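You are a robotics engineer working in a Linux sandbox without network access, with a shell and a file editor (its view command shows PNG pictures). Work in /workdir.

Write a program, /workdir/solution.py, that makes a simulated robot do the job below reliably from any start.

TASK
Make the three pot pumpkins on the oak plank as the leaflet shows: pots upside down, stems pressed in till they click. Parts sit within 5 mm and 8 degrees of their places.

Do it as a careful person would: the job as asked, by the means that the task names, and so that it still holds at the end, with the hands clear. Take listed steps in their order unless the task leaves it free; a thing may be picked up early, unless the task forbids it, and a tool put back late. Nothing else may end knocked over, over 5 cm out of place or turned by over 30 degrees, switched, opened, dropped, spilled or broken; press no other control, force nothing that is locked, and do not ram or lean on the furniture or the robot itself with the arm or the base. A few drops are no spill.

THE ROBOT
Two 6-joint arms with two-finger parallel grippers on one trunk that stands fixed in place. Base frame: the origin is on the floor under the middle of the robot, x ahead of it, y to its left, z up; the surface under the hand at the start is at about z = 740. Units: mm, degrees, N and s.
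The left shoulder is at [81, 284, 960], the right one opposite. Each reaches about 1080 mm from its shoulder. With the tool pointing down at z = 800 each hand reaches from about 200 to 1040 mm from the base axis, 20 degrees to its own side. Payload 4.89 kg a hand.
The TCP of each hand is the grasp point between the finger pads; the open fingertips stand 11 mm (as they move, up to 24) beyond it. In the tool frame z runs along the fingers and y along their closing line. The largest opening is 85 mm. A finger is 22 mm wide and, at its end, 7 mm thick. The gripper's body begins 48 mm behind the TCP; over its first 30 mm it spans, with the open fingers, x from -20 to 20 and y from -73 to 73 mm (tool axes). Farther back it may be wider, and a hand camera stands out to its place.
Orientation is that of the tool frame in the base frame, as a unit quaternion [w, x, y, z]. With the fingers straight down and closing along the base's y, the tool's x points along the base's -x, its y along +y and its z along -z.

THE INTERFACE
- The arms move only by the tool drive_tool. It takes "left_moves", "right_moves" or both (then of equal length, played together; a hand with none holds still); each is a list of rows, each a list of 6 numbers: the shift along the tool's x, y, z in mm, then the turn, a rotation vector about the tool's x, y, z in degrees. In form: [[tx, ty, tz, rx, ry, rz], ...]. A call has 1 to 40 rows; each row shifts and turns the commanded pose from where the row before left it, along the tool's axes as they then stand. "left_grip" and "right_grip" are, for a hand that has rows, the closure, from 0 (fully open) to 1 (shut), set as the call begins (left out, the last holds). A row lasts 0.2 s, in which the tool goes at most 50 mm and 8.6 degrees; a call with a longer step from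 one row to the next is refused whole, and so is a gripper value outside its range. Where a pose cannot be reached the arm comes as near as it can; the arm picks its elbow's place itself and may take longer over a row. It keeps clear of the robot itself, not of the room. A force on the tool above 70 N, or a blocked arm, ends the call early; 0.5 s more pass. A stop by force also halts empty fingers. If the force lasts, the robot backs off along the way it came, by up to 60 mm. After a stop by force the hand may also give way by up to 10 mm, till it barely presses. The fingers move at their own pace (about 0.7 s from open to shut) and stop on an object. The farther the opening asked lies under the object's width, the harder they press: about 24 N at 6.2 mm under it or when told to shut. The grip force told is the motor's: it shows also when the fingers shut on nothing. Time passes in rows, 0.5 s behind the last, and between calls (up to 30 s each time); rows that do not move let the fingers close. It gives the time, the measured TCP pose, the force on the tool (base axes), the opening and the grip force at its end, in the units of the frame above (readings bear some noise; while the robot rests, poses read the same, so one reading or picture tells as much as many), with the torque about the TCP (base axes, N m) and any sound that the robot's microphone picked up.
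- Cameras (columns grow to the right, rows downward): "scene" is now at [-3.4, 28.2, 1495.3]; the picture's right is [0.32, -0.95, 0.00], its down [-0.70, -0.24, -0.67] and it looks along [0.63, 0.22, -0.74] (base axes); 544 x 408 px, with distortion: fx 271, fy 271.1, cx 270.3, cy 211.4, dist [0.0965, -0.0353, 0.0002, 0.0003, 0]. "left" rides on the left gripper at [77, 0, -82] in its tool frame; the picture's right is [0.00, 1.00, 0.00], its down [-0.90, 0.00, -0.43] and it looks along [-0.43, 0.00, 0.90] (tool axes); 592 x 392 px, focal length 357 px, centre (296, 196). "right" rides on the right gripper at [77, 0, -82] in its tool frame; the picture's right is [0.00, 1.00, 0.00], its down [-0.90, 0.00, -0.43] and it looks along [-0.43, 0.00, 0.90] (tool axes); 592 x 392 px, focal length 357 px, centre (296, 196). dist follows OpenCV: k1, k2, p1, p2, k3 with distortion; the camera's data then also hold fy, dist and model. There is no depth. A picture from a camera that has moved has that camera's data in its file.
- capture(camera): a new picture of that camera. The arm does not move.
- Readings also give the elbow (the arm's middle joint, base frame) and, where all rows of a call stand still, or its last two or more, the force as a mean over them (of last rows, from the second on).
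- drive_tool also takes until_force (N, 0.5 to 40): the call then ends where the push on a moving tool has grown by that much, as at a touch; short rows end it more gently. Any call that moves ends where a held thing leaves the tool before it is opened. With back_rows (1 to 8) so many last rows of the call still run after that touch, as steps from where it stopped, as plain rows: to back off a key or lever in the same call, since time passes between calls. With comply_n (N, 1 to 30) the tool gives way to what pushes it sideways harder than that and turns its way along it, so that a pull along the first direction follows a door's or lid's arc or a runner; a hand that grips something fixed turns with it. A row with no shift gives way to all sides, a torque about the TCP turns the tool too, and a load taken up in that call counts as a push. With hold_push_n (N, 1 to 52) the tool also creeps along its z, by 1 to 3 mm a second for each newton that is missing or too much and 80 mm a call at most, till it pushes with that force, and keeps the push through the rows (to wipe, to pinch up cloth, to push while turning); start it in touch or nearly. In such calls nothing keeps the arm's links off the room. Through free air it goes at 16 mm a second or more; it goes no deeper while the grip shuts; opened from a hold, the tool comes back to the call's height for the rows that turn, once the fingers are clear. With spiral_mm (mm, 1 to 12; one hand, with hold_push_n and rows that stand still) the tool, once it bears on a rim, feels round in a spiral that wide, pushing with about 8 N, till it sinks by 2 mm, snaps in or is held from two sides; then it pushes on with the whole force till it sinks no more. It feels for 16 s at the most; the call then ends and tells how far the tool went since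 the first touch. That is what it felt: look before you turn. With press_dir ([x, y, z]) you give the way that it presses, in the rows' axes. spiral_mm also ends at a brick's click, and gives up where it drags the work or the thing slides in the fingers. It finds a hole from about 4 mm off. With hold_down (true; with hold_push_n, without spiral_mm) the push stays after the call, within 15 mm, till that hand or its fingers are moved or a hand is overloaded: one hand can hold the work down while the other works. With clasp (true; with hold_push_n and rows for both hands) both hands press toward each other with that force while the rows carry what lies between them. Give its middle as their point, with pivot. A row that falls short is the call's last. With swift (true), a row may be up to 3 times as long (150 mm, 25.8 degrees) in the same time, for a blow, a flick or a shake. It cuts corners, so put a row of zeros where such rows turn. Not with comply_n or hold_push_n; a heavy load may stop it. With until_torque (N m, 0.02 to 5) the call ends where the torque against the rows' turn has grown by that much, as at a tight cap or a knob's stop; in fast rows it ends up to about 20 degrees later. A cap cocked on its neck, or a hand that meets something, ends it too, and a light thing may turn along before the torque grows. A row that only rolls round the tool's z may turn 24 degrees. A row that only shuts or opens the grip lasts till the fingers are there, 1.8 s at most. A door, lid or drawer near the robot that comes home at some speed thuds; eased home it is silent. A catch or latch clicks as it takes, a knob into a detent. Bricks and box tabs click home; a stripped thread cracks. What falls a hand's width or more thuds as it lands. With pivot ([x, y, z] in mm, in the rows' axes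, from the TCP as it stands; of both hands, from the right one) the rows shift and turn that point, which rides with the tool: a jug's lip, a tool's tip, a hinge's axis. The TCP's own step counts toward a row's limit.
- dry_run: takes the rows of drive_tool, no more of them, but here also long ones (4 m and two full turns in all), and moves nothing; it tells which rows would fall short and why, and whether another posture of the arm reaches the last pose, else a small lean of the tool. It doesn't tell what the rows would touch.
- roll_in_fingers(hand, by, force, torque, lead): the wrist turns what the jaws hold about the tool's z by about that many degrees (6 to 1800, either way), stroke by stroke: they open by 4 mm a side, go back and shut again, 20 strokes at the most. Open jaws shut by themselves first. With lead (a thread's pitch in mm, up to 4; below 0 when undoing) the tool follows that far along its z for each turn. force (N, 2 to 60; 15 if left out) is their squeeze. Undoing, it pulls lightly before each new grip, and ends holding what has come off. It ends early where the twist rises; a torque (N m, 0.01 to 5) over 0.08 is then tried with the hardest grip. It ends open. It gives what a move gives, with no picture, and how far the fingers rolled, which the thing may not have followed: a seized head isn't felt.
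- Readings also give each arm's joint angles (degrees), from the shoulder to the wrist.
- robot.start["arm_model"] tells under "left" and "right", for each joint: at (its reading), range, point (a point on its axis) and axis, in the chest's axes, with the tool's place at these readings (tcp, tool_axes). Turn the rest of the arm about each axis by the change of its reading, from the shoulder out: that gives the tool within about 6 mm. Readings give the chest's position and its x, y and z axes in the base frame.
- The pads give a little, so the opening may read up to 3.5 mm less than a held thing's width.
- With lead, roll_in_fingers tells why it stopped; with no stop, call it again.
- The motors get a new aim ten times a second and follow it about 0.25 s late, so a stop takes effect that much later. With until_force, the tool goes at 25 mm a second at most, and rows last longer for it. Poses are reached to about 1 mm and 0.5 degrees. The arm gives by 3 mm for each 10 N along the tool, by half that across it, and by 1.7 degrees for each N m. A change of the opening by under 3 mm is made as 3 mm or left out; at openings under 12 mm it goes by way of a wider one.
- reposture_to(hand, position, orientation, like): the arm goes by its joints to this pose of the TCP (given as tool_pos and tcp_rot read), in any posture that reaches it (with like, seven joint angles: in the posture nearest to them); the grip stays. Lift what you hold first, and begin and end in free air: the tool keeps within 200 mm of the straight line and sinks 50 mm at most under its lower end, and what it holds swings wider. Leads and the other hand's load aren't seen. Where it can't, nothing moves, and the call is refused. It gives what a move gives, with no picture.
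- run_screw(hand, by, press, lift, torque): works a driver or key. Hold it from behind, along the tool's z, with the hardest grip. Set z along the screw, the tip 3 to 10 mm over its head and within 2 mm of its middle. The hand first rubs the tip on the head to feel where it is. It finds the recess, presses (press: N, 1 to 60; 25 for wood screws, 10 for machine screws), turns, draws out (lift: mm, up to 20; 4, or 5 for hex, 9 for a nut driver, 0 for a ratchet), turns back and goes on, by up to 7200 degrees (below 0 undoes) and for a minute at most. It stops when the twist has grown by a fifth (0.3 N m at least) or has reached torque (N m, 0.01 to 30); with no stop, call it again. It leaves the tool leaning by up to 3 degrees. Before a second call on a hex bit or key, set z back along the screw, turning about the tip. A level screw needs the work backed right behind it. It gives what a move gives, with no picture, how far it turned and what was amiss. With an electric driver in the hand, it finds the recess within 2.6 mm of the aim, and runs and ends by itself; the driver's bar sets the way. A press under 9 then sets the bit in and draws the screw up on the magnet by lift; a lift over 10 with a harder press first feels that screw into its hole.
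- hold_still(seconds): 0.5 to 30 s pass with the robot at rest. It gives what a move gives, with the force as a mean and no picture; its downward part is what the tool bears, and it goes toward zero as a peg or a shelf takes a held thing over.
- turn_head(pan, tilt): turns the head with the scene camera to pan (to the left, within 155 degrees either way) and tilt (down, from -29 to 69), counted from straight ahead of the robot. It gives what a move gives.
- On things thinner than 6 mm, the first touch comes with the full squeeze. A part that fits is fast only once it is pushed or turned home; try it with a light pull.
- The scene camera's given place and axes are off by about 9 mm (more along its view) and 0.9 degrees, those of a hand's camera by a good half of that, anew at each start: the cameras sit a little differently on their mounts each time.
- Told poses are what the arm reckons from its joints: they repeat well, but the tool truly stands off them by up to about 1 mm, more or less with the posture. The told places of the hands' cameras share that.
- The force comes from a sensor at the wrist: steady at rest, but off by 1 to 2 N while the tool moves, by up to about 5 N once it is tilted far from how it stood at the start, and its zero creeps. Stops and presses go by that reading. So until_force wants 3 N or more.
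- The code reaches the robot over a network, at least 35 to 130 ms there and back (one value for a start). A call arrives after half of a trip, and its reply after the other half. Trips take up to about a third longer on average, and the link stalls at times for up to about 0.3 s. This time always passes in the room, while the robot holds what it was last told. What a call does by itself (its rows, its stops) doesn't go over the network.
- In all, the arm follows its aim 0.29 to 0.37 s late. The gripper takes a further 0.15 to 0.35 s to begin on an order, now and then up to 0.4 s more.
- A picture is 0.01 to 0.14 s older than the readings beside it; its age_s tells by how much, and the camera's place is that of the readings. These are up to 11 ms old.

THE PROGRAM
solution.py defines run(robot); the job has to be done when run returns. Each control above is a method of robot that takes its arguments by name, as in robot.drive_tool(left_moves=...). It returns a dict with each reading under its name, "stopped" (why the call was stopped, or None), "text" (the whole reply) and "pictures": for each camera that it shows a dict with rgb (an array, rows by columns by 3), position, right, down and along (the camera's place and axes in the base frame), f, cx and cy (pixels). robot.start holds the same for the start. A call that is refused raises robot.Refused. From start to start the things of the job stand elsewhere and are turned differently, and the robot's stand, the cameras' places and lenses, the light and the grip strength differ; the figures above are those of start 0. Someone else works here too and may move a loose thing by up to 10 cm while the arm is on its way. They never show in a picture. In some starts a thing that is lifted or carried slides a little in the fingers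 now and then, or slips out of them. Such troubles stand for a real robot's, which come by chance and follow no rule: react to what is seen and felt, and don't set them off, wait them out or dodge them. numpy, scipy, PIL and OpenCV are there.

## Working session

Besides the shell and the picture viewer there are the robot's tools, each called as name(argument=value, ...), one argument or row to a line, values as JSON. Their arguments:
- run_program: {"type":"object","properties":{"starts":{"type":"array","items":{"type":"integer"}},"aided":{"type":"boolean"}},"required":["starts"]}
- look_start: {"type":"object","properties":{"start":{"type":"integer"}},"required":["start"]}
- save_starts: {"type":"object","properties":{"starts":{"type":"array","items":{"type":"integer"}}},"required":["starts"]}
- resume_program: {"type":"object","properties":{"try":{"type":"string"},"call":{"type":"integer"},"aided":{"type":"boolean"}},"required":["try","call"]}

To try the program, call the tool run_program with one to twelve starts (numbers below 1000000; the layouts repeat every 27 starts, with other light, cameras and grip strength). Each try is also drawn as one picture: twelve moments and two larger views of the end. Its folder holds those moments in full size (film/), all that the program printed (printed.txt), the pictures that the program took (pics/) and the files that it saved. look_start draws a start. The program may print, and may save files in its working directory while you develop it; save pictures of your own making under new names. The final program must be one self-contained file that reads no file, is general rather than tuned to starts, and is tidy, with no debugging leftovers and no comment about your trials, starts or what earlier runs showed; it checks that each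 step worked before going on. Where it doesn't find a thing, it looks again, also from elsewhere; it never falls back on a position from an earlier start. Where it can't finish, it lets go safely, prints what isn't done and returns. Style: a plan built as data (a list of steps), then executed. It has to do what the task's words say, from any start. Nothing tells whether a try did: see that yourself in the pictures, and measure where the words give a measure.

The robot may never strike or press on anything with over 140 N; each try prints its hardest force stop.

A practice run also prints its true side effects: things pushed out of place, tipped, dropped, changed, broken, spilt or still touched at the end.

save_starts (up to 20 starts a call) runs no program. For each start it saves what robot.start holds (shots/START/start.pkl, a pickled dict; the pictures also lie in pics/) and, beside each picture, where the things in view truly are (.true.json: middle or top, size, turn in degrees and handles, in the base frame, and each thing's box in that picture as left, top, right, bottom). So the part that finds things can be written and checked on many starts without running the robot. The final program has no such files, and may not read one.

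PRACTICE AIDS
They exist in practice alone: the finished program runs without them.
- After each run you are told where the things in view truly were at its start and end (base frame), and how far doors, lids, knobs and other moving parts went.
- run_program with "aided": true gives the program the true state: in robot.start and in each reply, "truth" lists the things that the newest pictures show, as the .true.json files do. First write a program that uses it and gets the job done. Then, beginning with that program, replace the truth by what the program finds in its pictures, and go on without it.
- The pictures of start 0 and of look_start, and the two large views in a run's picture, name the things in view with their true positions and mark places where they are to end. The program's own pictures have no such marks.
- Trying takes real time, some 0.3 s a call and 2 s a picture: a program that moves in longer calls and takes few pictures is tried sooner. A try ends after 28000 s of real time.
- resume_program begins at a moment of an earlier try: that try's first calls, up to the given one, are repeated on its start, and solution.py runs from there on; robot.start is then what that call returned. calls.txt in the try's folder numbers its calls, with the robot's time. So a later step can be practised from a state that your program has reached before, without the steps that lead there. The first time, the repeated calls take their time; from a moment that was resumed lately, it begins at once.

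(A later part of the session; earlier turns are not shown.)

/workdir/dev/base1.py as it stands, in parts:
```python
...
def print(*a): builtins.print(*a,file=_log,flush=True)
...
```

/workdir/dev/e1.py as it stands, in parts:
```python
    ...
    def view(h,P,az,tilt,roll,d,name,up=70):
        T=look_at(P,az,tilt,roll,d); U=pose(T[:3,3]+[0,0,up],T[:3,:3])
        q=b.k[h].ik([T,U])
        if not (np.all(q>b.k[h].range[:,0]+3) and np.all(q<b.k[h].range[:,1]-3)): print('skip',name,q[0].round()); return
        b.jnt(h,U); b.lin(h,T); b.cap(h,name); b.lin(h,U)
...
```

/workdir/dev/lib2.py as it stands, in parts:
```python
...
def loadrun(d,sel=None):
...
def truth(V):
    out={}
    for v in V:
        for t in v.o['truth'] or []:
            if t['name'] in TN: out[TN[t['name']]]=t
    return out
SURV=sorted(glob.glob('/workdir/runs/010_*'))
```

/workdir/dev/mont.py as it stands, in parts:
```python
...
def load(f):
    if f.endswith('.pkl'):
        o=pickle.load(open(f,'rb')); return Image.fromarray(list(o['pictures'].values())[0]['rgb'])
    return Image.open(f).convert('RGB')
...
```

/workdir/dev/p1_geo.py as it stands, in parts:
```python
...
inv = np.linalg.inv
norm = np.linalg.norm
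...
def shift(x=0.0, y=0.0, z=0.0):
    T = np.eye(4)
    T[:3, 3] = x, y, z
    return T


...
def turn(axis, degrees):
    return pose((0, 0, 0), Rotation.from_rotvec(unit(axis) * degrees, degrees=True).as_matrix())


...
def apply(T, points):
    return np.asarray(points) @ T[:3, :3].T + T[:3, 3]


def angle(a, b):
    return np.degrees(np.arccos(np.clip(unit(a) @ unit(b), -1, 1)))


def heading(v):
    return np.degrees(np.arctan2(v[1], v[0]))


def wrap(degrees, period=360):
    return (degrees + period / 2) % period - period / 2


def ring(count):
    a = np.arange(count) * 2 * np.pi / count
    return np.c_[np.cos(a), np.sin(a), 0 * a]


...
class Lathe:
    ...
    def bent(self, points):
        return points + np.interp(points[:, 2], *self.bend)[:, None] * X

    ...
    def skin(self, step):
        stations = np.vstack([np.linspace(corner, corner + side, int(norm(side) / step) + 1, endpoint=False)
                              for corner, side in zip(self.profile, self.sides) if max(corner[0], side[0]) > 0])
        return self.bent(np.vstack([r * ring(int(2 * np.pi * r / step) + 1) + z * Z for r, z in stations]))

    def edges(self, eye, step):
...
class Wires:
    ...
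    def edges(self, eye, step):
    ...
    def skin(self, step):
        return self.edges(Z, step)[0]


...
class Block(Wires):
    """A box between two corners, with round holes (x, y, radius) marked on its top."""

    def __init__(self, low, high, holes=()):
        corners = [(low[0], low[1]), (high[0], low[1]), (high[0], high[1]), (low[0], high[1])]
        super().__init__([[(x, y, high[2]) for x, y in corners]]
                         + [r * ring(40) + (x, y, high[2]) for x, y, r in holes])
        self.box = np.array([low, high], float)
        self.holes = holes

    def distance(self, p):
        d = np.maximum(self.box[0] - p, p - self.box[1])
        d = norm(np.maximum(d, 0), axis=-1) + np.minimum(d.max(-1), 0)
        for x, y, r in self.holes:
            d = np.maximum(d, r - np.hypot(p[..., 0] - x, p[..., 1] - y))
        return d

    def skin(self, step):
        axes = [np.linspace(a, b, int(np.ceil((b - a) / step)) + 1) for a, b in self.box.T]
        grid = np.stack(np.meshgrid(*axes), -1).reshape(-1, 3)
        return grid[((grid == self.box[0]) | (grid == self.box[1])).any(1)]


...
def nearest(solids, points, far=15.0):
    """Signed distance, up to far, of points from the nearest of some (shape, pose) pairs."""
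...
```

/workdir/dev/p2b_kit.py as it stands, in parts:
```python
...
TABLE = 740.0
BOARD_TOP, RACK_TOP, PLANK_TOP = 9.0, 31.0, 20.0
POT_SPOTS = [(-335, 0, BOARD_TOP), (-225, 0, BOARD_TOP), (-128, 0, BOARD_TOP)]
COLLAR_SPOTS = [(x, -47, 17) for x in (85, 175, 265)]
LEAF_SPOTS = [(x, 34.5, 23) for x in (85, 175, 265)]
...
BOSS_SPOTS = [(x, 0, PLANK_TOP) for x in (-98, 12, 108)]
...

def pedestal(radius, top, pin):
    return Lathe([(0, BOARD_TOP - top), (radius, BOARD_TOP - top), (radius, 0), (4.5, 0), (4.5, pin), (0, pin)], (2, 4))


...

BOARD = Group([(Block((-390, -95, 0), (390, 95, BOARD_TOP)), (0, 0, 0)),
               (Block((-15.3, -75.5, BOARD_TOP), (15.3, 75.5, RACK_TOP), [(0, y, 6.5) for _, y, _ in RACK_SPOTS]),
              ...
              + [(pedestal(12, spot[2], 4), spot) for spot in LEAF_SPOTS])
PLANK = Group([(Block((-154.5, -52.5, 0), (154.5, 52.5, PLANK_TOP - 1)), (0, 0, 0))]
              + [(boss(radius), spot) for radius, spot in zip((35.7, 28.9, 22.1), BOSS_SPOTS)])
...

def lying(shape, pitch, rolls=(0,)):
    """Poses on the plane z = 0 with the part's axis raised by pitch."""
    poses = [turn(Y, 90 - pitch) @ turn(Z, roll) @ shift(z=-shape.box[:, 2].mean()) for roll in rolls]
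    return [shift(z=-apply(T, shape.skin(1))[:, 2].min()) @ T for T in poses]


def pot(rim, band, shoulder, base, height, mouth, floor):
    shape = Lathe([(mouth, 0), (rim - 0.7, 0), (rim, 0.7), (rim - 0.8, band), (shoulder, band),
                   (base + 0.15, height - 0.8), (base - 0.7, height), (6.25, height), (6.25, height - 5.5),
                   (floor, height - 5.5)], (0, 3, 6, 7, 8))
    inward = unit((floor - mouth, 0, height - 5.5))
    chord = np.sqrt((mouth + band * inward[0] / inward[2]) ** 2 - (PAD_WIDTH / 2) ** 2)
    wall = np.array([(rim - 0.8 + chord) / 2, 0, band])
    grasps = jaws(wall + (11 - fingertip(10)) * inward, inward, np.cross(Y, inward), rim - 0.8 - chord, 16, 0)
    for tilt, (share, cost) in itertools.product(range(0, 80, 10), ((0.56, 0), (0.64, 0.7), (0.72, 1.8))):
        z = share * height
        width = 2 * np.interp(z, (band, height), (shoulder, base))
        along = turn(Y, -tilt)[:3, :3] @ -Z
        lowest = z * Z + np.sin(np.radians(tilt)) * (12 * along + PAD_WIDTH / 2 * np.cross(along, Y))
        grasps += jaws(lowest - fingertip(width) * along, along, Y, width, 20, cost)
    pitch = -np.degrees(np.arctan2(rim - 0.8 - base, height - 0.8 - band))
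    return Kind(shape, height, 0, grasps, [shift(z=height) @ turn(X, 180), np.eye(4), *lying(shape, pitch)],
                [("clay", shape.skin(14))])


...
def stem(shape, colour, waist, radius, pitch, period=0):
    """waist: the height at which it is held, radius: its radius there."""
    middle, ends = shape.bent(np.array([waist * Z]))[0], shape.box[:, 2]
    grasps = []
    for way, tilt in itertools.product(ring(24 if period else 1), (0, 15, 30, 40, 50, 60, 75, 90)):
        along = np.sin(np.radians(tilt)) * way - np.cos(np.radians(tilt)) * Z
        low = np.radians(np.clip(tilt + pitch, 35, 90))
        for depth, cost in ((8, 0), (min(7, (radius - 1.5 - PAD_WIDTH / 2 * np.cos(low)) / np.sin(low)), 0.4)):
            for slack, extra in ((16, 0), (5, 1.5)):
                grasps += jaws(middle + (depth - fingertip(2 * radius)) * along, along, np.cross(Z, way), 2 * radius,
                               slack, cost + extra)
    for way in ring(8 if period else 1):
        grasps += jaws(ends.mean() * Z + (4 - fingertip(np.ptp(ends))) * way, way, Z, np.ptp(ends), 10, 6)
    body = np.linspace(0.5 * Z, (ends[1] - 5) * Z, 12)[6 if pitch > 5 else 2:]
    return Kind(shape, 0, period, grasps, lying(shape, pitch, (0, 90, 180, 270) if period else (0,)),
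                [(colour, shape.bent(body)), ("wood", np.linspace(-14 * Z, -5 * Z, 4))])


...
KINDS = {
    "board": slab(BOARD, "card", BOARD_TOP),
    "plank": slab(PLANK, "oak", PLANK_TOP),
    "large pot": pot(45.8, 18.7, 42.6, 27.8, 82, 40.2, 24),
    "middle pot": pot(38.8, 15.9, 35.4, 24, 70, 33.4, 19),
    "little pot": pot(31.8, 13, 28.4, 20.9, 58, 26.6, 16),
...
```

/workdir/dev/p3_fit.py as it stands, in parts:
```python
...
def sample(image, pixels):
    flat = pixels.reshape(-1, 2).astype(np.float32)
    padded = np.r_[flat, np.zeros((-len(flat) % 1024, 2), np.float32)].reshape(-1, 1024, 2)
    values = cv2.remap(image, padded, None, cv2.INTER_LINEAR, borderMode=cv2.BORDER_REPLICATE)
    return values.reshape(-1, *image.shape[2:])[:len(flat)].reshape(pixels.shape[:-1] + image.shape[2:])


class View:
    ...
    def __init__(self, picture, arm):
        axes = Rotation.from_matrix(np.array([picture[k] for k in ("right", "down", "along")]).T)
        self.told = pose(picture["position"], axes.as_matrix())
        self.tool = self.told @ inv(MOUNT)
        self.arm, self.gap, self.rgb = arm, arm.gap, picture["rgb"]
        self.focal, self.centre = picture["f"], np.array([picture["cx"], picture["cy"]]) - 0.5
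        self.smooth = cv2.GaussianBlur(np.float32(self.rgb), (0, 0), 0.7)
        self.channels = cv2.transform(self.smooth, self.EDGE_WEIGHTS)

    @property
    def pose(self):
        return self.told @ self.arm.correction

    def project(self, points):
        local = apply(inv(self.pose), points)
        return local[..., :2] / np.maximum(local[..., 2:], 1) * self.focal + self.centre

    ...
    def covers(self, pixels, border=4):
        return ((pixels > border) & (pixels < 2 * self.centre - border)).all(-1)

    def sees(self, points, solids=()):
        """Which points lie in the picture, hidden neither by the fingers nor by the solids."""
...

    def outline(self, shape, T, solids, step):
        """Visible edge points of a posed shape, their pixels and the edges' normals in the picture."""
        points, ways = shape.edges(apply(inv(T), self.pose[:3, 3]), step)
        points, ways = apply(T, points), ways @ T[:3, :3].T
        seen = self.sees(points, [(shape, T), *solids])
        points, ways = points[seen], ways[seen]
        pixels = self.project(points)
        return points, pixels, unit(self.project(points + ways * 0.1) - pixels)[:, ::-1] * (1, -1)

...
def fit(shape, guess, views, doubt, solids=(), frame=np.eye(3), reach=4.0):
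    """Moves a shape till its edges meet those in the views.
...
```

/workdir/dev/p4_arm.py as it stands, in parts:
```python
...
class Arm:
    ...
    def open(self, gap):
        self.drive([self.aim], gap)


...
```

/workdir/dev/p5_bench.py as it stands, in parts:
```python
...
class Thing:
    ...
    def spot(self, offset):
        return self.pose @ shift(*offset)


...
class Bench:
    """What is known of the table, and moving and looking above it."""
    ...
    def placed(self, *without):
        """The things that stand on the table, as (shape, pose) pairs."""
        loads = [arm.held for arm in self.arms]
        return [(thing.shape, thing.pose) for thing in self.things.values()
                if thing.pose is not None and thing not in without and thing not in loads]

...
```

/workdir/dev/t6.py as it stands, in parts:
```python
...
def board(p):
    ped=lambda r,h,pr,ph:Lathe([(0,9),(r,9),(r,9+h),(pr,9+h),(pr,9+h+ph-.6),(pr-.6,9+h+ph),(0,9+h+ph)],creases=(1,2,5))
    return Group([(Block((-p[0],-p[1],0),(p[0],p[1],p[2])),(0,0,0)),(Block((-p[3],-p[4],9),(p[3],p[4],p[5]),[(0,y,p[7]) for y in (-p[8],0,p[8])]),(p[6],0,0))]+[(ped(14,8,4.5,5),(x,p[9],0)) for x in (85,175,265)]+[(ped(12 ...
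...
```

View /workdir/pics/a.png

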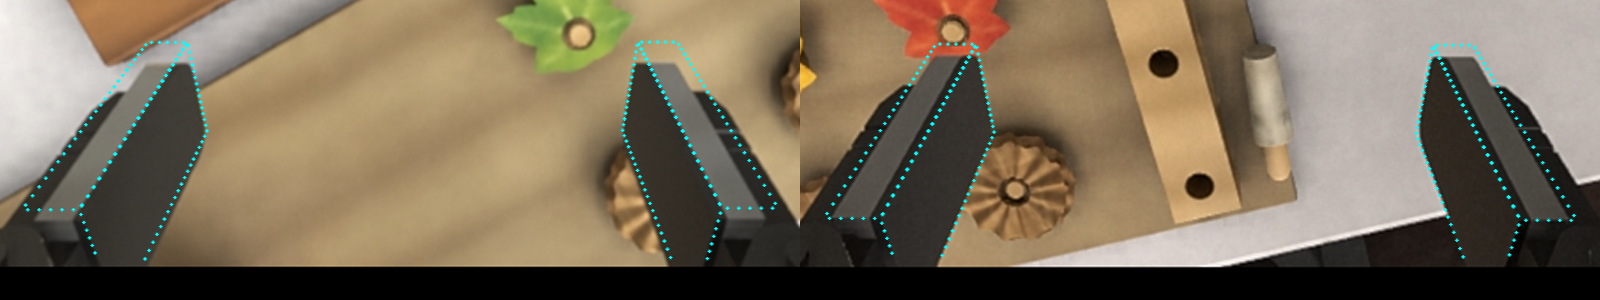

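```bash
cd /workdir; python3 - <<'EOF'
s=open('dev/p1_geo.py').read()
s=s.replace('''    """A box between two corners, with round holes (x, y, radius) marked on its top."""

    def __init__(self, low, high, holes=()):''','''    """A box between two corners, with round holes (x, y, radius) in its top; its outline may lie lower by a bevel."""

    def __init__(self, low, high, holes=(), bevel=0.0):''').replace('[[(x, y, high[2]) for x, y in corners]]','[[(x, y, high[2] - bevel) for x, y in corners]]')
open('dev/p1_geo.py','w').write(s)
s=open('dev/p2b_kit.py').read()
s=s.replace('(390, 95, BOARD_TOP))','(390, 95, BOARD_TOP), bevel=1.2)').replace('(154.5, 52.5, PLANK_TOP - 1))','(154.5, 52.5, PLANK_TOP), bevel=2.2)')
open('dev/p2b_kit.py','w').write(s)
EOF
cat > /tmp/t.py <<'EOF'
exec(open('dev/lib2.py').read())
def chroma(c): c=np.log(np.maximum(c,1)+6); return np.stack([c[...,0]-c[...,1],c[...,2]-c[...,1],c[...,1]],-1)
S={}
for d in SURV:
    V,A=loadrun(d); tr=truth(V)
    B=shift(*tr['board']['centre'][:2],740)@turn(Z,tr['board']['yaw']); P=shift(*tr['plank']['centre'][:2],740)@turn(Z,tr['plank']['yaw'])
    pts={'card':apply(B,[(x,y,9) for x in range(-60,50,20) for y in (-70,0,70)]+[(x,-5,9) for x in (130,220,310)]),'oak':apply(P,KINDS['plank'].colours[0][1]),'boss':apply(P,np.array(BOSS_SPOTS)+5*Z),'rack':apply(B,[(350,y,31) for y in (-40,-30,-20,20,30,40)]),
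      'clay':np.vstack([apply(B@shift(*s)@KINDS[n].rests[0],KINDS[n].colours[0][1]) for n,s in zip(('large pot','middle pot','little pot'),POT_SPOTS)]),'burlap':np.vstack([apply(B@shift(*s),17*ring(24)+5.5*Z) for s in COLLAR_SPOTS])}
    for n,s in zip(('green','yellow','red'),LEAF_SPOTS): pts[n]=apply(B@shift(*s),KINDS[n+' leaf'].colours[0][1])
    for n,c in (('birch stem','bark'),('cork stem','cork')): pts[c]=np.array(tr[n]['centre'])+ring(8)*3
    tab=np.vstack([apply(B,[(x,-115,0) for x in range(-380,400,30)]),apply(B,[(x,y,0) for x in (420,450) for y in range(-100,100,25)]),np.array([(0,y,0) for y in (-215,-200,-185,185,200)])+P[:3,3]])
    line=[]
    for h in A:
        W=[]
        for v in V:
            if v.arm.name!=h: continue
            ok=v.sees(tab)
            if ok.sum()<4: continue
            c=chroma(sample(v.smooth,v.project(tab[ok]))); w=np.median(c[c[:,2]>=np.median(c[:,2])],0); W.append(w)
            for n,p in pts.items():
                ok=v.sees(p)
                if ok.sum()>2: S.setdefault(n,[]).append(np.median(chroma(sample(v.smooth,v.project(p[ok]))),0)-w)
            p=np.array(tr['knob stem']['centre'])+ring(16)*10
            if v.sees(p).all():
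                c=chroma(sample(v.smooth,v.project(p))); S.setdefault('glaze',[]).append(c[np.argsort(c[:,0])[1]]-w)
        W=np.array(W); line.append(f'{W.mean(0).round(2)} sd {W.std(0).round(3)}')
    print(d[-2:],*line)
for n,a in S.items():
    a=np.array(a); sat=norm(a[:,:2],axis=1); hue=np.degrees(np.arctan2(-a[:,1],a[:,0]))
    print(n,len(a),'sat',np.percentile(sat,[3,50,97]).round(2),'hue',np.percentile(hue,[3,50,97]).round(),'lum',np.percentile(a[:,2],[3,50,97]).round(2))
EOF
python3 /tmp/t.py
```

```text
27 [ 0.01 -0.01  5.46] sd [0.01 0.   0.08] [ 0.04 -0.02  5.34] sd [0.   0.   0.03]
31 [0.02 0.   5.4 ] sd [0.   0.   0.07] [ 0.06 -0.03  5.46] sd [0.   0.   0.03]
32 [0.01 0.   5.44] sd [0.   0.   0.08] [ 0.04 -0.02  5.44] sd [0.   0.   0.05]
34 [0.03 0.   5.41] sd [0.01 0.   0.06] [0.04 0.   5.4 ] sd [0.01 0.   0.09]
40 [ 0.02 -0.02  5.52] sd [0.01 0.01 0.05] [ 0.06 -0.03  5.41] sd [0.01 0.   0.06]
43 [-0.01  0.01  5.42] sd [0.   0.   0.05] [ 0.03 -0.02  5.3 ] sd [0.   0.   0.08]
46 [0.03 0.02 5.46] sd [0.   0.   0.03] [-0.01  0.03  5.38] sd [0.   0.   0.03]
48 [ 0.01 -0.01  5.18] sd [0.02 0.   0.26] [ 0.02 -0.01  5.27] sd [0.02 0.   0.1 ]
49 [ 0.06 -0.08  5.43] sd [0.01 0.   0.06] [ 0.01 -0.06  5.45] sd [0.   0.   0.07]
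50 [ 0.05 -0.03  5.48] sd [0.03 0.01 0.07] [ 0.02 -0.    5.45] sd [0.   0.   0.06]
52 [ 0.07 -0.05  5.36] sd [0.01 0.   0.06] [ 0.06 -0.05  5.24] sd [0.   0.   0.04]
53 [ 0.02 -0.03  5.39] sd [0.01 0.01 0.08] [ 0.01 -0.02  5.49] sd [0.   0.01 0.06]
card 157 sat [0.29 0.32 0.34] hue [60. 65. 67.] lum [-0.49 -0.4  -0.25]
oak 125 sat [0.49 0.53 0.56] hue [50. 53. 54.] lum [-0.8  -0.66 -0.5 ]
boss 48 sat [0.39 0.42 0.44] hue [62. 64. 66.] lum [-0.33 -0.22 -0.15]
rack 115 sat [0.36 0.39 0.41] hue [63. 65. 66.] lum [-0.28 -0.19 -0.13]
clay 70 sat [0.55 0.67 0.71] hue [38. 42. 45.] lum [-0.96 -0.71 -0.41]
burlap 159 sat [0.46 0.48 0.5 ] hue [57. 59. 60.] lum [-0.71 -0.6  -0.44]
green 119 sat [0.73 0.82 0.87] hue [100. 103. 105.] lum [-0.43 -0.32 -0.2 ]
yellow 132 sat [0.91 1.04 1.14] hue [77. 78. 83.] lum [-0.23 -0.13  0.01]
red 159 sat [0.83 0.9  0.96] hue [25. 28. 30.] lum [-0.99 -0.86 -0.72]
cork 101 sat [0.42 0.48 0.55] hue [59. 62. 70.] lum [-0.6  -0.24 -0.07]
glaze 99 sat [0.41 0.63 0.75] hue [129. 135. 139.] lum [-1.39 -0.88 -0.64]
bark 104 sat [0.08 0.13 0.17] hue [66. 74. 99.] lum [-0.57 -0.15  0.08]
```

```bash
cd /workdir; python3 - <<'EOF'
s=open('dev/p3_fit.py').read()
s=s.replace('''        self.channels = cv2.transform(self.smooth, self.EDGE_WEIGHTS)
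''','''        self.channels = cv2.transform(self.smooth, self.EDGE_WEIGHTS)
        logs = np.log(self.smooth + 6)
        self.chroma = logs[..., :2] - logs[..., 1:]
        white = self.chroma[(norm(self.chroma, axis=-1) < 0.16) & (self.smooth[..., 1] > 140)]
        self.chroma -= np.median(white, 0) if len(white) > 3000 else np.float32((0.03, 0.02))
''')
s=s.replace('''    def outline(self, shape''','''    def likeness(self, colour, pixels):
        """How much the pixels look like a colour, from 0 to 1."""
        saturation, hue = COLOURS[colour]
        off = sample(self.chroma, pixels) @ turn(Z, hue)[:2, :2] - (saturation, 0)
        return np.exp(-0.5 * ((off / (0.04 + 0.15 * saturation, 0.035 + 0.07 * saturation)) ** 2).sum(-1))

    def edge_maps(self, slack):
        """For eight directions, how clear an edge across it lies within slack pixels."""
        dx, dy = (cv2.Sobel(self.channels, cv2.CV_32F, *order) / 4 for order in ((1, 0), (0, 1)))
        light = cv2.blur(self.channels[..., 0], (7, 7)) + 30
        change = np.array([norm(x * dx + y * dy, axis=-1) / light for x, y, _ in np.float32(ring(16)[:8])])
        change = np.maximum(change - np.roll(change, 4, 0), 0)
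        return maximum_filter(change / (change + 0.07), (1, 2 * slack + 1, 2 * slack + 1))

    def outline(self, shape''')
s+='''

def agreement(kind, T, views, solids=()):
    """How well the colours of a posed part are those in the views, from 0 to 1."""
    shares = []
    for colour, points in kind.colours:
        points = apply(T, points)
        values = np.hstack([view.likeness(colour, view.project(points))[view.sees(points, solids)] for view in views])
        if len(values):
            shares.append(values.mean())
    return float(np.prod(shares) ** (1 / len(shares))) if shares else 0.0


def proposals(kind, view, floor):
    """Scored poses in which a part may be lying in a view; floor gives the height of the top under (x, y)."""
    size = norm(np.ptp(kind.shape.box, axis=0))
    step, eye = np.clip(size / 30, 3, 10), view.pose[:3, 3]
    ground = np.stack(np.meshgrid(*[np.arange(-600, 600, step)] * 2, [0]), -1).reshape(-1, 3) + (*eye[:2], TABLE)
    ground = ground[view.covers(view.project(ground)) & (norm(ground - eye, axis=1) < 1.9 * (eye[2] - TABLE))]
    ground[:, 2] = floor(ground)
    tiles = (view.project(ground) // 200) @ (1, 10)
    maps = view.edge_maps(int(np.ceil(0.6 * step * view.focal / (eye[2] - TABLE))))
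    found = []
    for rest in kind.rests:
        upright = kind.period == 0 and abs(rest[2, 2]) > 0.99
        for azimuth in [0] if upright else np.arange(0, 360, min(10, 230 * step / size)):
            T, hues = turn(Z, azimuth) @ rest, np.ones(len(ground))
            kept = np.arange(len(ground))
            for colour, points in kind.colours:
                pixels = view.project(ground[kept, None] + apply(T, points[::1 + len(points) // 15]))
                hues[kept] *= (view.likeness(colour, pixels) * view.covers(pixels)).mean(1) ** (1 / len(kind.colours))
                kept = kept[hues[kept] > 0.3]
            kept = kept[np.argsort(-hues[kept])[:800]]
            for tile in np.unique(tiles[kept]):
                here = kept[tiles[kept] == tile]
                points, ways = kind.shape.edges(apply(inv(T), eye - ground[here].mean(0)), np.clip(round(size / 20), 3, 12))
                points, ways = apply(T, points), ways @ T[:3, :3].T
                middle = ground[here].mean(0) + points
                along = view.project(middle + ways) - view.project(middle)
                bins = np.round(np.arctan2(along[:, 0], -along[:, 1]) * 8 / np.pi).astype(int) % 8
                pixels = view.project(ground[here, None] + points)
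                inside = view.covers(pixels)
                column, row = np.moveaxis((pixels * inside[..., None] + 0.5).astype(int), -1, 0)
                scores = ((maps[bins, row, column] * inside).mean(1)) * hues[here] ** 0.5
                found += [(scores[i], shift(*ground[here[i]]) @ T) for i in np.argsort(-scores)[:2]]
    return found

'''
open('dev/p3_fit.py','w').write(s)
s=open('dev/p2b_kit.py').read()
s=s.replace('''

def pedestal''','''
# Saturation and hue of (log R/G, log G/B) against the white table.
COLOURS = {"card": (0.32, 65), "oak": (0.53, 53), "clay": (0.66, 42), "burlap": (0.48, 59), "green": (0.82, 103),
           "yellow": (1.04, 78), "red": (0.9, 28), "bark": (0.13, 74), "cork": (0.48, 62), "glaze": (0.6, 135),
           "wood": (0.42, 60)}


def pedestal''',1)
s=s.replace('lying(shape, pitch, (0, 90, 180, 270) if period else (0,))','[lying(shape, pitch)]').replace('*lying(shape, pitch)]','lying(shape, pitch)]')
a=s.index('def lying'); b=s.index('def pot(')
s=s[:a]+'''def grounded(shape, T):
    """The pose turned like T, with the shape's middle over the origin and its lowest point at z = 0."""
    points = apply(T, shape.skin(1.5))
    return shift(*-apply(T, shape.box.mean(0))[:2], -points[:, 2].min()) @ T


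def lying(shape, pitch):
    return grounded(shape, turn(Y, 90 - pitch))


'''+s[b:]
s=s.replace('''    body = np.linspace(0.5 * Z, (ends[1] - 5) * Z, 12)[6 if pitch > 5 else 2:]
''','''    spine = shape.bent(np.linspace((19 if pitch else 5) * Z, (ends[1] - 5) * Z, 3))
    body = (spine[:, None] + 0.45 * radius * ring(4)).reshape(-1, 3)
''').replace('''[(colour, shape.bent(body)), ("wood", np.linspace(-14 * Z, -5 * Z, 4))]''','''[("wood", np.linspace(-14 * Z, -5 * Z, 3)), (colour, body)]''')
open('dev/p2b_kit.py','w').write(s)
EOF
cat >> dev/p5_bench.py <<'EOF'
    def floor(self, points):
        """The height of the table, the board or the plank under each point."""
        heights = np.full(len(points), TABLE)
        for slab in (self.board, self.plank):
            if slab.pose is not None:
                over = (abs(apply(inv(slab.pose), points)[:, :2]) < slab.shape.box[1, :2]).all(1)
                heights[over] = TABLE + slab.kind.top
        return heights

    def settle(self, thing, guess, views, play):
        """Fits a thing near a guess that may be off by play mm; gives the fit and how well it is borne out."""
        solids = self.placed(thing)
        if thing.kind.grasps:
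            upright = abs(guess[2, 2]) > 0.9
            lean = min(play, 4) if upright else 3 * play
            doubt = (play, play, min(play, 4), lean, lean, 3 * play)
        else:
            doubt = (play, play, 0.7, 0.1, 0.1, play / 4)
        result = fit(thing.shape, guess, views, doubt, solids, reach=1.5 + play)
        return result, result.support * agreement(thing.kind, result.pose, views, solids) ** 0.5

    def search(self, thing, views):
        """The pose of a thing that the views bear out best, and how well."""
        floor = self.floor if thing.kind.grasps else lambda points: TABLE
        found = sorted(itertools.chain(*(proposals(thing.kind, view, floor) for view in views)), key=lambda f: -f[0])
        others, tried, best = self.placed(thing), [], (0.0, None)
        for _, guess in found:
            ends = apply(guess, thing.shape.box * (1, 0, 0) if not thing.kind.grasps else thing.shape.box * Z)
            if any(norm(ends - old, axis=1).max() < 9 for old in tried):
                continue
            if np.mean(nearest(others, apply(guess, thing.skin)) < -3) > 0.2:
                continue
            tried.append(ends)
            result, merit = self.settle(thing, guess, views, 4)
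            note("    try", round(_, 2), apply(guess, thing.shape.box.mean(0)), round(result.support, 2), round(merit, 2), result.points)  # DEV
            best = max(best, (merit, result.pose), key=lambda b: b[0])
            if len(tried) == 8:
                break
        return best

EOF
cat > dev/t8.py <<'EOF'
exec(open('dev/lib2.py').read())
import sys
class R: start=pickle.load(open('shots/0/start.pkl','rb'))
LOG=[]
def note(*a): LOG.append(a)
ims=[]
for d in SURV[int(sys.argv[1])::2]:
    V,A=loadrun(d); tr=truth(V); b=Bench(R); t=time.time(); out=[]
    c=A['left'].correction; A['left'].correction=np.eye(4)
    for n in ('board','plank'):
        m,T=b.search(b.things[n],V[:1]); b.things[n].pose=T; out.append(f"{n} {m:.2f} {(T[:2,3]-tr[n]['centre'][:2]).round()} {wrap(heading(T[:,0])-tr[n]['yaw']):.0f}")
    A['left'].correction=c
    for n in ('board','plank'):
        T=b.things[n].pose
        for play in (10,3): f,m=b.settle(b.things[n],T,V,play); T=f.pose
        m2=b.settle(b.things[n],T@turn(Z,180),V,3)[1]
        b.things[n].pose=T; out.append(f"| {m:.2f}/{m2:.2f} {(T[:3,3]-(*tr[n]['centre'][:2],740)).round(1)} {wrap(heading(T[:,0])-tr[n]['yaw']):.0f}")
    print(d[-2:],*out,round(time.time()-t)); out=[]
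    for n,s in zip(list(KINDS)[2:11],POT_SPOTS+COLLAR_SPOTS+LEAF_SPOTS):
        th=b.things[n]; f,m=b.settle(th,b.board.spot(s)@th.kind.rests[0],V[1:],2); th.pose=f.pose; out.append(f'{m:.2f}')
    print('   ',*out)
    for n in ('knob stem','cork stem','birch stem'):
        t=time.time(); LOG.clear(); th=b.things[n]; m,T=b.search(th,V[9:]); th.pose=T
        if T is None: print('   ',n,'none'); continue
        false=max([l[4] for l in LOG if norm(l[2]-tr[n]['centre'])>15],default=0)
        print('   ',n,round(m,2),'false',false,(th.middle-tr[n]['centre']).round(1),round(angle(T[:3,2],Z)-tr[n]['tilt']),round(time.time()-t))
EOF
export OMP_NUM_THREADS=1 OPENBLAS_NUM_THREADS=1; python3 dev/t8.py 0 > /tmp/o0 2>&1 & python3 dev/t8.py 1 > /tmp/o1 2>&1; wait; cat /tmp/o0 /tmp/o1
```

```text
27 board 0.49 [ 2. -7.] -0 plank 0.61 [ 1. -8.] -0 | 0.48/0.41 [ 0.3 -0.3 -0.5] -0 | 0.49/0.26 [-0.3  0.1 -0. ] 0 24
    0.48 0.50 0.53 0.51 0.52 0.55 0.54 0.58 0.54
    knob stem 0.33 false 0.24 [-0.2  0.2  0.1] 0 15
    cork stem 0.65 false 0.41 [-0.5 -0.3 -0.5] 0 19
    birch stem 0.43 false 0.17 [-0.3 -1.7  1.8] -7 17
32 board 0.42 [ 4. 10.] -0 plank 0.56 [4. 5.] -1 | 0.33/0.35 [ 0.5  9.5 -0.7] 0 | 0.56/0.28 [-0.7 -1.5  0.1] -0 25
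    0.20 0.16 0.20 0.23 0.24 0.23 0.14 0.16 0.12
    knob stem 0.32 false 0.21 [1.3 0.5 0.1] -1 12
    cork stem 0.61 false 0.3 [ 0.2  0.  -0.3] -1 19
    birch stem 0.43 false 0.07 [ 1.4 -0.1  1. ] -2 15
40 board 0.54 [-9. -1.] 0 plank 0.56 [-11.  -6.] -1 | 0.50/0.42 [-0.2 -0.5 -1.1] 0 | 0.57/0.31 [ 0.3 -0.8 -1. ] -0 21
    0.45 0.48 0.52 0.56 0.56 0.57 0.60 0.62 0.58
    knob stem 0.24 false 0.24 [ 18.  -15.9  -4.9] -5 13
    cork stem 0.63 false 0.37 [-0.2 -0.7 -1.5] 1 17
    birch stem 0.42 false 0.07 [-0.  -1.7 -0.5] 0 16
46 board 0.48 [-1.  8.] -0 plank 0.61 [-2.  5.] -1 | 0.49/0.44 [ 0.7  0.7 -0.3] -0 | 0.54/0.31 [-0.3 -1.3  0.4] -0 17
    0.51 0.49 0.54 0.52 0.51 0.56 0.55 0.63 0.54
    knob stem 0.42 false 0.16 [ 0.3 -0.   1. ] -1 9
    cork stem 0.7 false 0.45 [-0.6  0.5 -0. ] 0 12
    birch stem 0.43 false 0.1 [-1.4  0.5  1. ] -2 11
49 board 0.49 [1. 7.] -0 plank 0.60 [1. 6.] -0 | 0.50/0.42 [-0.5  0.3 -0.5] -0 | 0.54/0.29 [-1.   0.3 -0.3] -0 17
    0.47 0.48 0.51 0.56 0.56 0.58 0.60 0.63 0.59
    knob stem 0.41 false 0.15 [0.6 0.2 0.5] 0 11
    cork stem 0.66 false 0.42 [ 0.1 -0.3  0.2] -1 12
    birch stem 0.38 false 0.19 [-0.5  0.6  1. ] -2 10
52 board 0.42 [ 1. 18.] 0 plank 0.62 [ 0. 12.] -0 | 0.30/0.34 [ 0.  16.1 -0.7] 0 | 0.55/0.28 [-0.3 -0.4 -0.6] 0 13
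    0.11 0.14 0.21 0.17 0.18 0.18 0.11 0.11 0.08
    knob stem 0.33 false 0.19 [ 0.9 -0.6 -0.6] -1 8
    cork stem 0.63 false 0.34 [ 0.2 -0.8 -0.7] 0 11
    birch stem 0.47 false 0.2 [ 0.7  0.2 -0.5] -1 10
31 board 0.39 [ 7. -0.] -0 plank 0.47 [  2. -10.] 1 | 0.49/0.42 [ 0.5 -0.7 -0.9] -0 | 0.57/0.31 [ 0.4 -0.3 -0.5] -0 23
    0.56 0.53 0.56 0.56 0.56 0.57 0.61 0.65 0.57
    knob stem 0.33 false 0.27 [ 0.  -0.5 -0.1] 0 13
    cork stem 0.68 false 0.51 [-0.5  0.1 -0.7] 0 16
    birch stem 0.45 false 0.21 [-0.6 -0.9 -0.4] -2 16
34 board 0.41 [-0. -4.] -1 plank 0.54 [ 1. -3.] -1 | 0.48/0.41 [-0.4  0.3 -1.4] -0 | 0.51/0.28 [-0.6 -0.8 -0.8] -0 25
    0.47 0.46 0.50 0.48 0.50 0.55 0.54 0.60 0.58
    knob stem 0.28 false 0.27 [20.4  4.6 -2.5] 20 13
    cork stem 0.59 false 0.46 [-0.5  0.1  0.5] 0 20
    birch stem 0.37 false 0.1 [-0.7 -0.8  0.5] 2 13
43 board 0.14 [161. 111.] 1 plank 0.66 [-3. 10.] 1 | 0.12/0.12 [157.1 108.4   0. ] 0 | 0.59/0.31 [-0.6  0.2 -1.2] 0 17
    0.00 0.01 0.01 0.05 0.05 0.04 0.00 0.01 0.01
    knob stem 0.34 false 0.2 [-0.9 -0.   0.4] -1 13
    cork stem 0.36 false 0.36 [-46.9 379.1  -1.4] 2 15
    birch stem 0.41 false 0.08 [-0.5 -1.8 -0.9] 2 13
48 board 0.17 [167.  65.] 0 plank 0.59 [ 8. -9.] -0 | 0.14/0.15 [159.   67.8  -0.1] 0 | 0.59/0.32 [-0.3  0.3 -0.4] 0 18
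    0.00 0.01 0.02 0.04 0.07 0.00 0.00 0.01 0.00
    knob stem 0.35 false 0.17 [ 0.  -0.8  0.4] -1 10
    cork stem 0.57 false 0.31 [ 0.7 -0.8 -0.4] 0 13
    birch stem 0.5 false 0.27 [ 0.8 -1.2  0.5] -6 12
50 board 0.16 [152.  63.] -1 plank 0.60 [-8. -4.] -1 | 0.14/0.15 [152.4  63.1  -1.8] -0 | 0.60/0.31 [ 0.1 -0.7 -1.7] 0 18
    0.00 0.01 0.01 0.04 0.04 0.03 0.00 0.01 0.00
    knob stem 0.66 false 0.23 [-0.5 -1.   0.4] 2 14
    cork stem 0.61 false 0.36 [-1.  -1.5 -0.4] 1 14
    birch stem 0.46 false 0.09 [-0.7 -2.3  1.6] -6 10
53 board 0.51 [-2. -7.] -0 plank 0.64 [-1. -5.] -0 | 0.48/0.42 [0.1 0.8 0.2] -0 | 0.56/0.30 [ 0.1 -0.1  0.8] -0 15
    0.52 0.50 0.55 0.53 0.52 0.53 0.60 0.62 0.55
    knob stem 0.22 false 0.22 [10.9 21.6 -2.5] -9 9
    cork stem 0.6 false 0.37 [-0.7  0.8 -0.6] -1 12
    birch stem 0.4 false 0.06 [0.5 0.8 1.4] -6 10
```

```bash
cd /workdir && ls dev && wc -l dev/p*.py && cat dev/build.sh && cat dev/p1_geo.py
```

```text
base0.py
base1.py
build.sh
d_notes.py
e1.py
e2.py
e3.py
fake.py
he.pkl
he.py
kin.py
leaf2.py
leaf_all.py
lib.py
lib2.py
meas.py
mont.py
p1_geo.py
p2a_hand.py
p2b_kit.py
p3_fit.py
p3b_calib.py
p4_arm.py
p5_bench.py
shapefit.py
t1.py
t2.py
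t3.py
t4.py
t5.py
t6.py
t7.py
t8.py
  256 dev/p1_geo.py
   63 dev/p2a_hand.py
  145 dev/p2b_kit.py
  181 dev/p3_fit.py
   35 dev/p3b_calib.py
  139 dev/p4_arm.py
  157 dev/p5_bench.py
  976 total
#!/bin/bash
# usage: build.sh dev|final [extra files]
cd /workdir/dev
if [ "$1" = final ]; then cat p[1-9]*.py | grep -v '# DEV' > ../solution.py; else shift; cat p[1-9]*.py d_notes.py "$@" > ../solution.py; fi
python3 -m py_compile ../solution.py && wc -l ../solution.py
"""Builds the three pot pumpkins of the leaflet on the oak plank.

Every part is found by fitting its shape to the edges in the hand cameras'
pictures.  A planner picks the arm, the grasp and, where one grasp cannot turn
a part far enough, a place to set it down in between.  Units: mm, degrees, N.
"""
import itertools
from collections import namedtuple
from functools import lru_cache

import cv2
import numpy as np
from scipy.ndimage import maximum_filter
from scipy.optimize import least_squares
from scipy.spatial.transform import Rotation

# ---------------------------------------------------------------- geometry

X, Y, Z = np.eye(3)
inv = np.linalg.inv
norm = np.linalg.norm


def unit(v):
    v = np.asarray(v, float)
    return v / np.maximum(norm(v, axis=-1, keepdims=True), 1e-9)


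def shift(x=0.0, y=0.0, z=0.0):
    T = np.eye(4)
    T[:3, 3] = x, y, z
    return T


def pose(position, R):
    T = shift(*position)
    T[:3, :3] = R
    return T


def turn(axis, degrees):
    return pose((0, 0, 0), Rotation.from_rotvec(unit(axis) * degrees, degrees=True).as_matrix())


def twist(six):
    """The pose given by a shift and a rotation vector."""
    return pose(six[:3], Rotation.from_rotvec(six[3:], degrees=True).as_matrix())


def untwist(T):
    return np.r_[T[:3, 3], Rotation.from_matrix(T[:3, :3]).as_rotvec(degrees=True)]


def apply(T, points):
    return np.asarray(points) @ T[:3, :3].T + T[:3, 3]


def angle(a, b):
    return np.degrees(np.arccos(np.clip(unit(a) @ unit(b), -1, 1)))


def heading(v):
    return np.degrees(np.arctan2(v[1], v[0]))


def wrap(degrees, period=360):
    return (degrees + period / 2) % period - period / 2


def ring(count):
    a = np.arange(count) * 2 * np.pi / count
    return np.c_[np.cos(a), np.sin(a), 0 * a]


def spaced(length, step):
    """Fractions that spread points evenly over a length."""
    count = max(1, round(length / step))
    return (np.arange(count)[:, None] + 0.5) / count


def straight(start, end, count):
    """Poses along a straight line, turning evenly."""
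    step = untwist(inv(start) @ end)
    return np.array([start @ twist(step * t) for t in np.linspace(0, 1, count + 1)])


# ------------------------------------------------------------------ shapes
# A shape gives the signed distance of points from it and, for an eye, points
# on the edges that a picture may show, with the edges' directions.

class Field:
    """Signed distance from a plane polygon."""
    SCALE = 4

    def __init__(self, polygon):
        self.low = polygon.min(0) - 20
        self.size = np.ceil((polygon.max(0) + 20 - self.low) * self.SCALE).astype(int)
        inside = np.zeros(self.size[::-1], np.uint8)
        cv2.fillPoly(inside, [np.int32((polygon - self.low) * self.SCALE * 16)], 1, shift=4)
        self.grid = (cv2.distanceTransform(1 - inside, cv2.DIST_L2, 5)
                     - cv2.distanceTransform(inside, cv2.DIST_L2, 5)) / self.SCALE

    def __call__(self, u, v):
        u, v = (u - self.low[0]) * self.SCALE, (v - self.low[1]) * self.SCALE
        i, j = np.clip(u, 0, self.size[0] - 1), np.clip(v, 0, self.size[1] - 1)
        return self.grid[(j + 0.5).astype(int), (i + 0.5).astype(int)] + np.hypot(u - i, v - j) / self.SCALE


class Lathe:
    """A solid turned about z from (radius, z) corners, anticlockwise; its axis may bend toward x."""

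    def __init__(self, profile, creases=(), bend=None):
        self.profile = np.array(profile, float)
        self.creases = creases
        self.bend = np.array(bend or [(0, 0)], float).T
        outline = self.profile
        if outline[0, 0] == 0:
            outline = np.r_[outline, outline[::-1] * (-1, 1)]
        self.field = Field(outline)
        radius, top = self.profile.max(0)
        self.box = np.array([(-radius, -radius, self.profile[:, 1].min()), (radius, radius, top)])
        self.sides = np.roll(self.profile, -1, 0) - self.profile
        self.normals = unit(self.sides[:, ::-1] * (1, -1))

    def bent(self, points):
        return points + np.interp(points[:, 2], *self.bend)[:, None] * X

    def distance(self, p):
        return self.field(np.hypot(p[..., 0] - np.interp(p[..., 2], *self.bend), p[..., 1]), p[..., 2])

    def skin(self, step):
        stations = np.vstack([np.linspace(corner, corner + side, int(norm(side) / step) + 1, endpoint=False)
                              for corner, side in zip(self.profile, self.sides) if max(corner[0], side[0]) > 0])
        return self.bent(np.vstack([r * ring(int(2 * np.pi * r / step) + 1) + z * Z for r, z in stations]))

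    def edges(self, eye, step):
        points, ways = [], []
        out = unit(eye * (1, 1, 0))
        for i, ((r, z), side, (nr, nz)) in enumerate(zip(self.profile, self.sides, self.normals)):
            if r == 0:
                continue
            cosine = (nr * r - nz * (eye[2] - z)) / (nr * (eye @ out) + 1e-9)
            if nr > 0.05 and abs(cosine) < 1:
                along = (r, z) + side * spaced(norm(side), step)
                for sign in (-1, 1):
                    radial = cosine * out + sign * np.sqrt(1 - cosine ** 2) * np.cross(Z, out)
                    points.append(along[:, :1] * radial + along[:, 1:] * Z)
                    ways.append(np.tile(unit(side[0] * radial + side[1] * Z), (len(along), 1)))
            before = self.normals[i - 1]
            if before[0] * nz - before[1] * nr > 0:
                radial = ring(max(10, int(2 * np.pi * r / step)))
                faces = [n[0] * (radial @ eye - r) + n[1] * (eye[2] - z) > 0 for n in (before, (nr, nz))]
                shown = faces[0] | faces[1] if i in self.creases else faces[0] ^ faces[1]
                points.append(r * radial[shown] + z * Z)
                ways.append(np.cross(Z, radial[shown]))
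        return self.bent(np.vstack(points)), np.vstack(ways)


class Wires:
    """A solid whose edges are fixed closed lines."""

    def __init__(self, loops):
        self.loops = [np.array(loop, float) for loop in loops]
        every = np.vstack(self.loops)
        self.box = np.array([every.min(0), every.max(0)])
        self.sampled = {}

    def edges(self, eye, step):
        if step not in self.sampled:
            points, ways = [], []
            for loop in self.loops:
                sides = np.roll(loop, -1, 0) - loop
                ends = np.cumsum(norm(sides, axis=1))
                at = spaced(ends[-1], step)[:, 0] * ends[-1]
                i = np.searchsorted(ends, at)
                ways.append(unit(sides[i]))
                points.append(loop[i] + sides[i] - (ends[i] - at)[:, None] * ways[-1])
            self.sampled[step] = np.vstack(points), np.vstack(ways)
        return self.sampled[step]

    def skin(self, step):
        return self.edges(Z, step)[0]


class Sheet(Wires):
    """A flat part with a hole at its origin; it lies between two heights, its outline is the first loop."""

    def __init__(self, loops, hole, low, high):
        super().__init__([*loops, hole[0] * ring(40) + hole[1] * Z])
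        self.field, self.hole, self.low, self.high = Field(self.loops[0][:, :2]), hole[0], low, high
        self.box[0, 2] = 0

    def distance(self, p):
        across = np.maximum(self.field(p[..., 0], p[..., 1]), self.hole - np.hypot(p[..., 0], p[..., 1]))
        upward = np.maximum(self.low - p[..., 2], p[..., 2] - self.high)
        return np.hypot(np.maximum(across, 0), np.maximum(upward, 0)) + np.minimum(np.maximum(across, upward), 0)


class Block(Wires):
    """A box between two corners, with round holes (x, y, radius) in its top; its outline may lie lower by a bevel."""

    def __init__(self, low, high, holes=(), bevel=0.0):
        corners = [(low[0], low[1]), (high[0], low[1]), (high[0], high[1]), (low[0], high[1])]
        super().__init__([[(x, y, high[2] - bevel) for x, y in corners]]
                         + [r * ring(40) + (x, y, high[2]) for x, y, r in holes])
        self.box = np.array([low, high], float)
        self.holes = holes

    def distance(self, p):
        d = np.maximum(self.box[0] - p, p - self.box[1])
        d = norm(np.maximum(d, 0), axis=-1) + np.minimum(d.max(-1), 0)
        for x, y, r in self.holes:
            d = np.maximum(d, r - np.hypot(p[..., 0] - x, p[..., 1] - y))
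        return d

    def skin(self, step):
        axes = [np.linspace(a, b, int(np.ceil((b - a) / step)) + 1) for a, b in self.box.T]
        grid = np.stack(np.meshgrid(*axes), -1).reshape(-1, 3)
        return grid[((grid == self.box[0]) | (grid == self.box[1])).any(1)]


class Group:
    """Shapes fixed to one another, each at its offset."""

    def __init__(self, members):
        self.members = [(shape, np.array(offset, float)) for shape, offset in members]
        corners = np.vstack([shape.box + offset for shape, offset in self.members])
        self.box = np.array([corners.min(0), corners.max(0)])

    def distance(self, p):
        return nearest([(shape, shift(*offset)) for shape, offset in self.members], p)

    def edges(self, eye, step):
        found = [(shape.edges(eye - offset, step), offset) for shape, offset in self.members]
        return np.vstack([e[0] + offset for e, offset in found]), np.vstack([e[1] for e, _ in found])

    def skin(self, step):
        return np.vstack([shape.skin(step) + offset for shape, offset in self.members])


def nearest(solids, points, far=15.0):
    """Signed distance, up to far, of points from the nearest of some (shape, pose) pairs."""
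    flat = points.reshape(-1, 3)
    best = np.full(len(flat), far)
    low, high = flat.min(0, initial=np.inf), flat.max(0, initial=-np.inf)
    for shape, T in solids:
        middle = apply(T, (shape.box[0] + shape.box[1]) / 2)
        half = abs(T[:3, :3]) @ (shape.box[1] - shape.box[0]) / 2 + far
        if (middle + half < low).any() or (middle - half > high).any():
            continue
        near = np.flatnonzero(abs(flat[:, 2] - middle[2]) < half[2])
        near = near[(abs(flat[near, :2] - middle[:2]) < half[:2]).all(1)]
        if len(near):
            best[near] = np.minimum(best[near], shape.distance((flat[near] - T[:3, 3]) @ T[:3, :3]))
    return best.reshape(points.shape[:-1])
```

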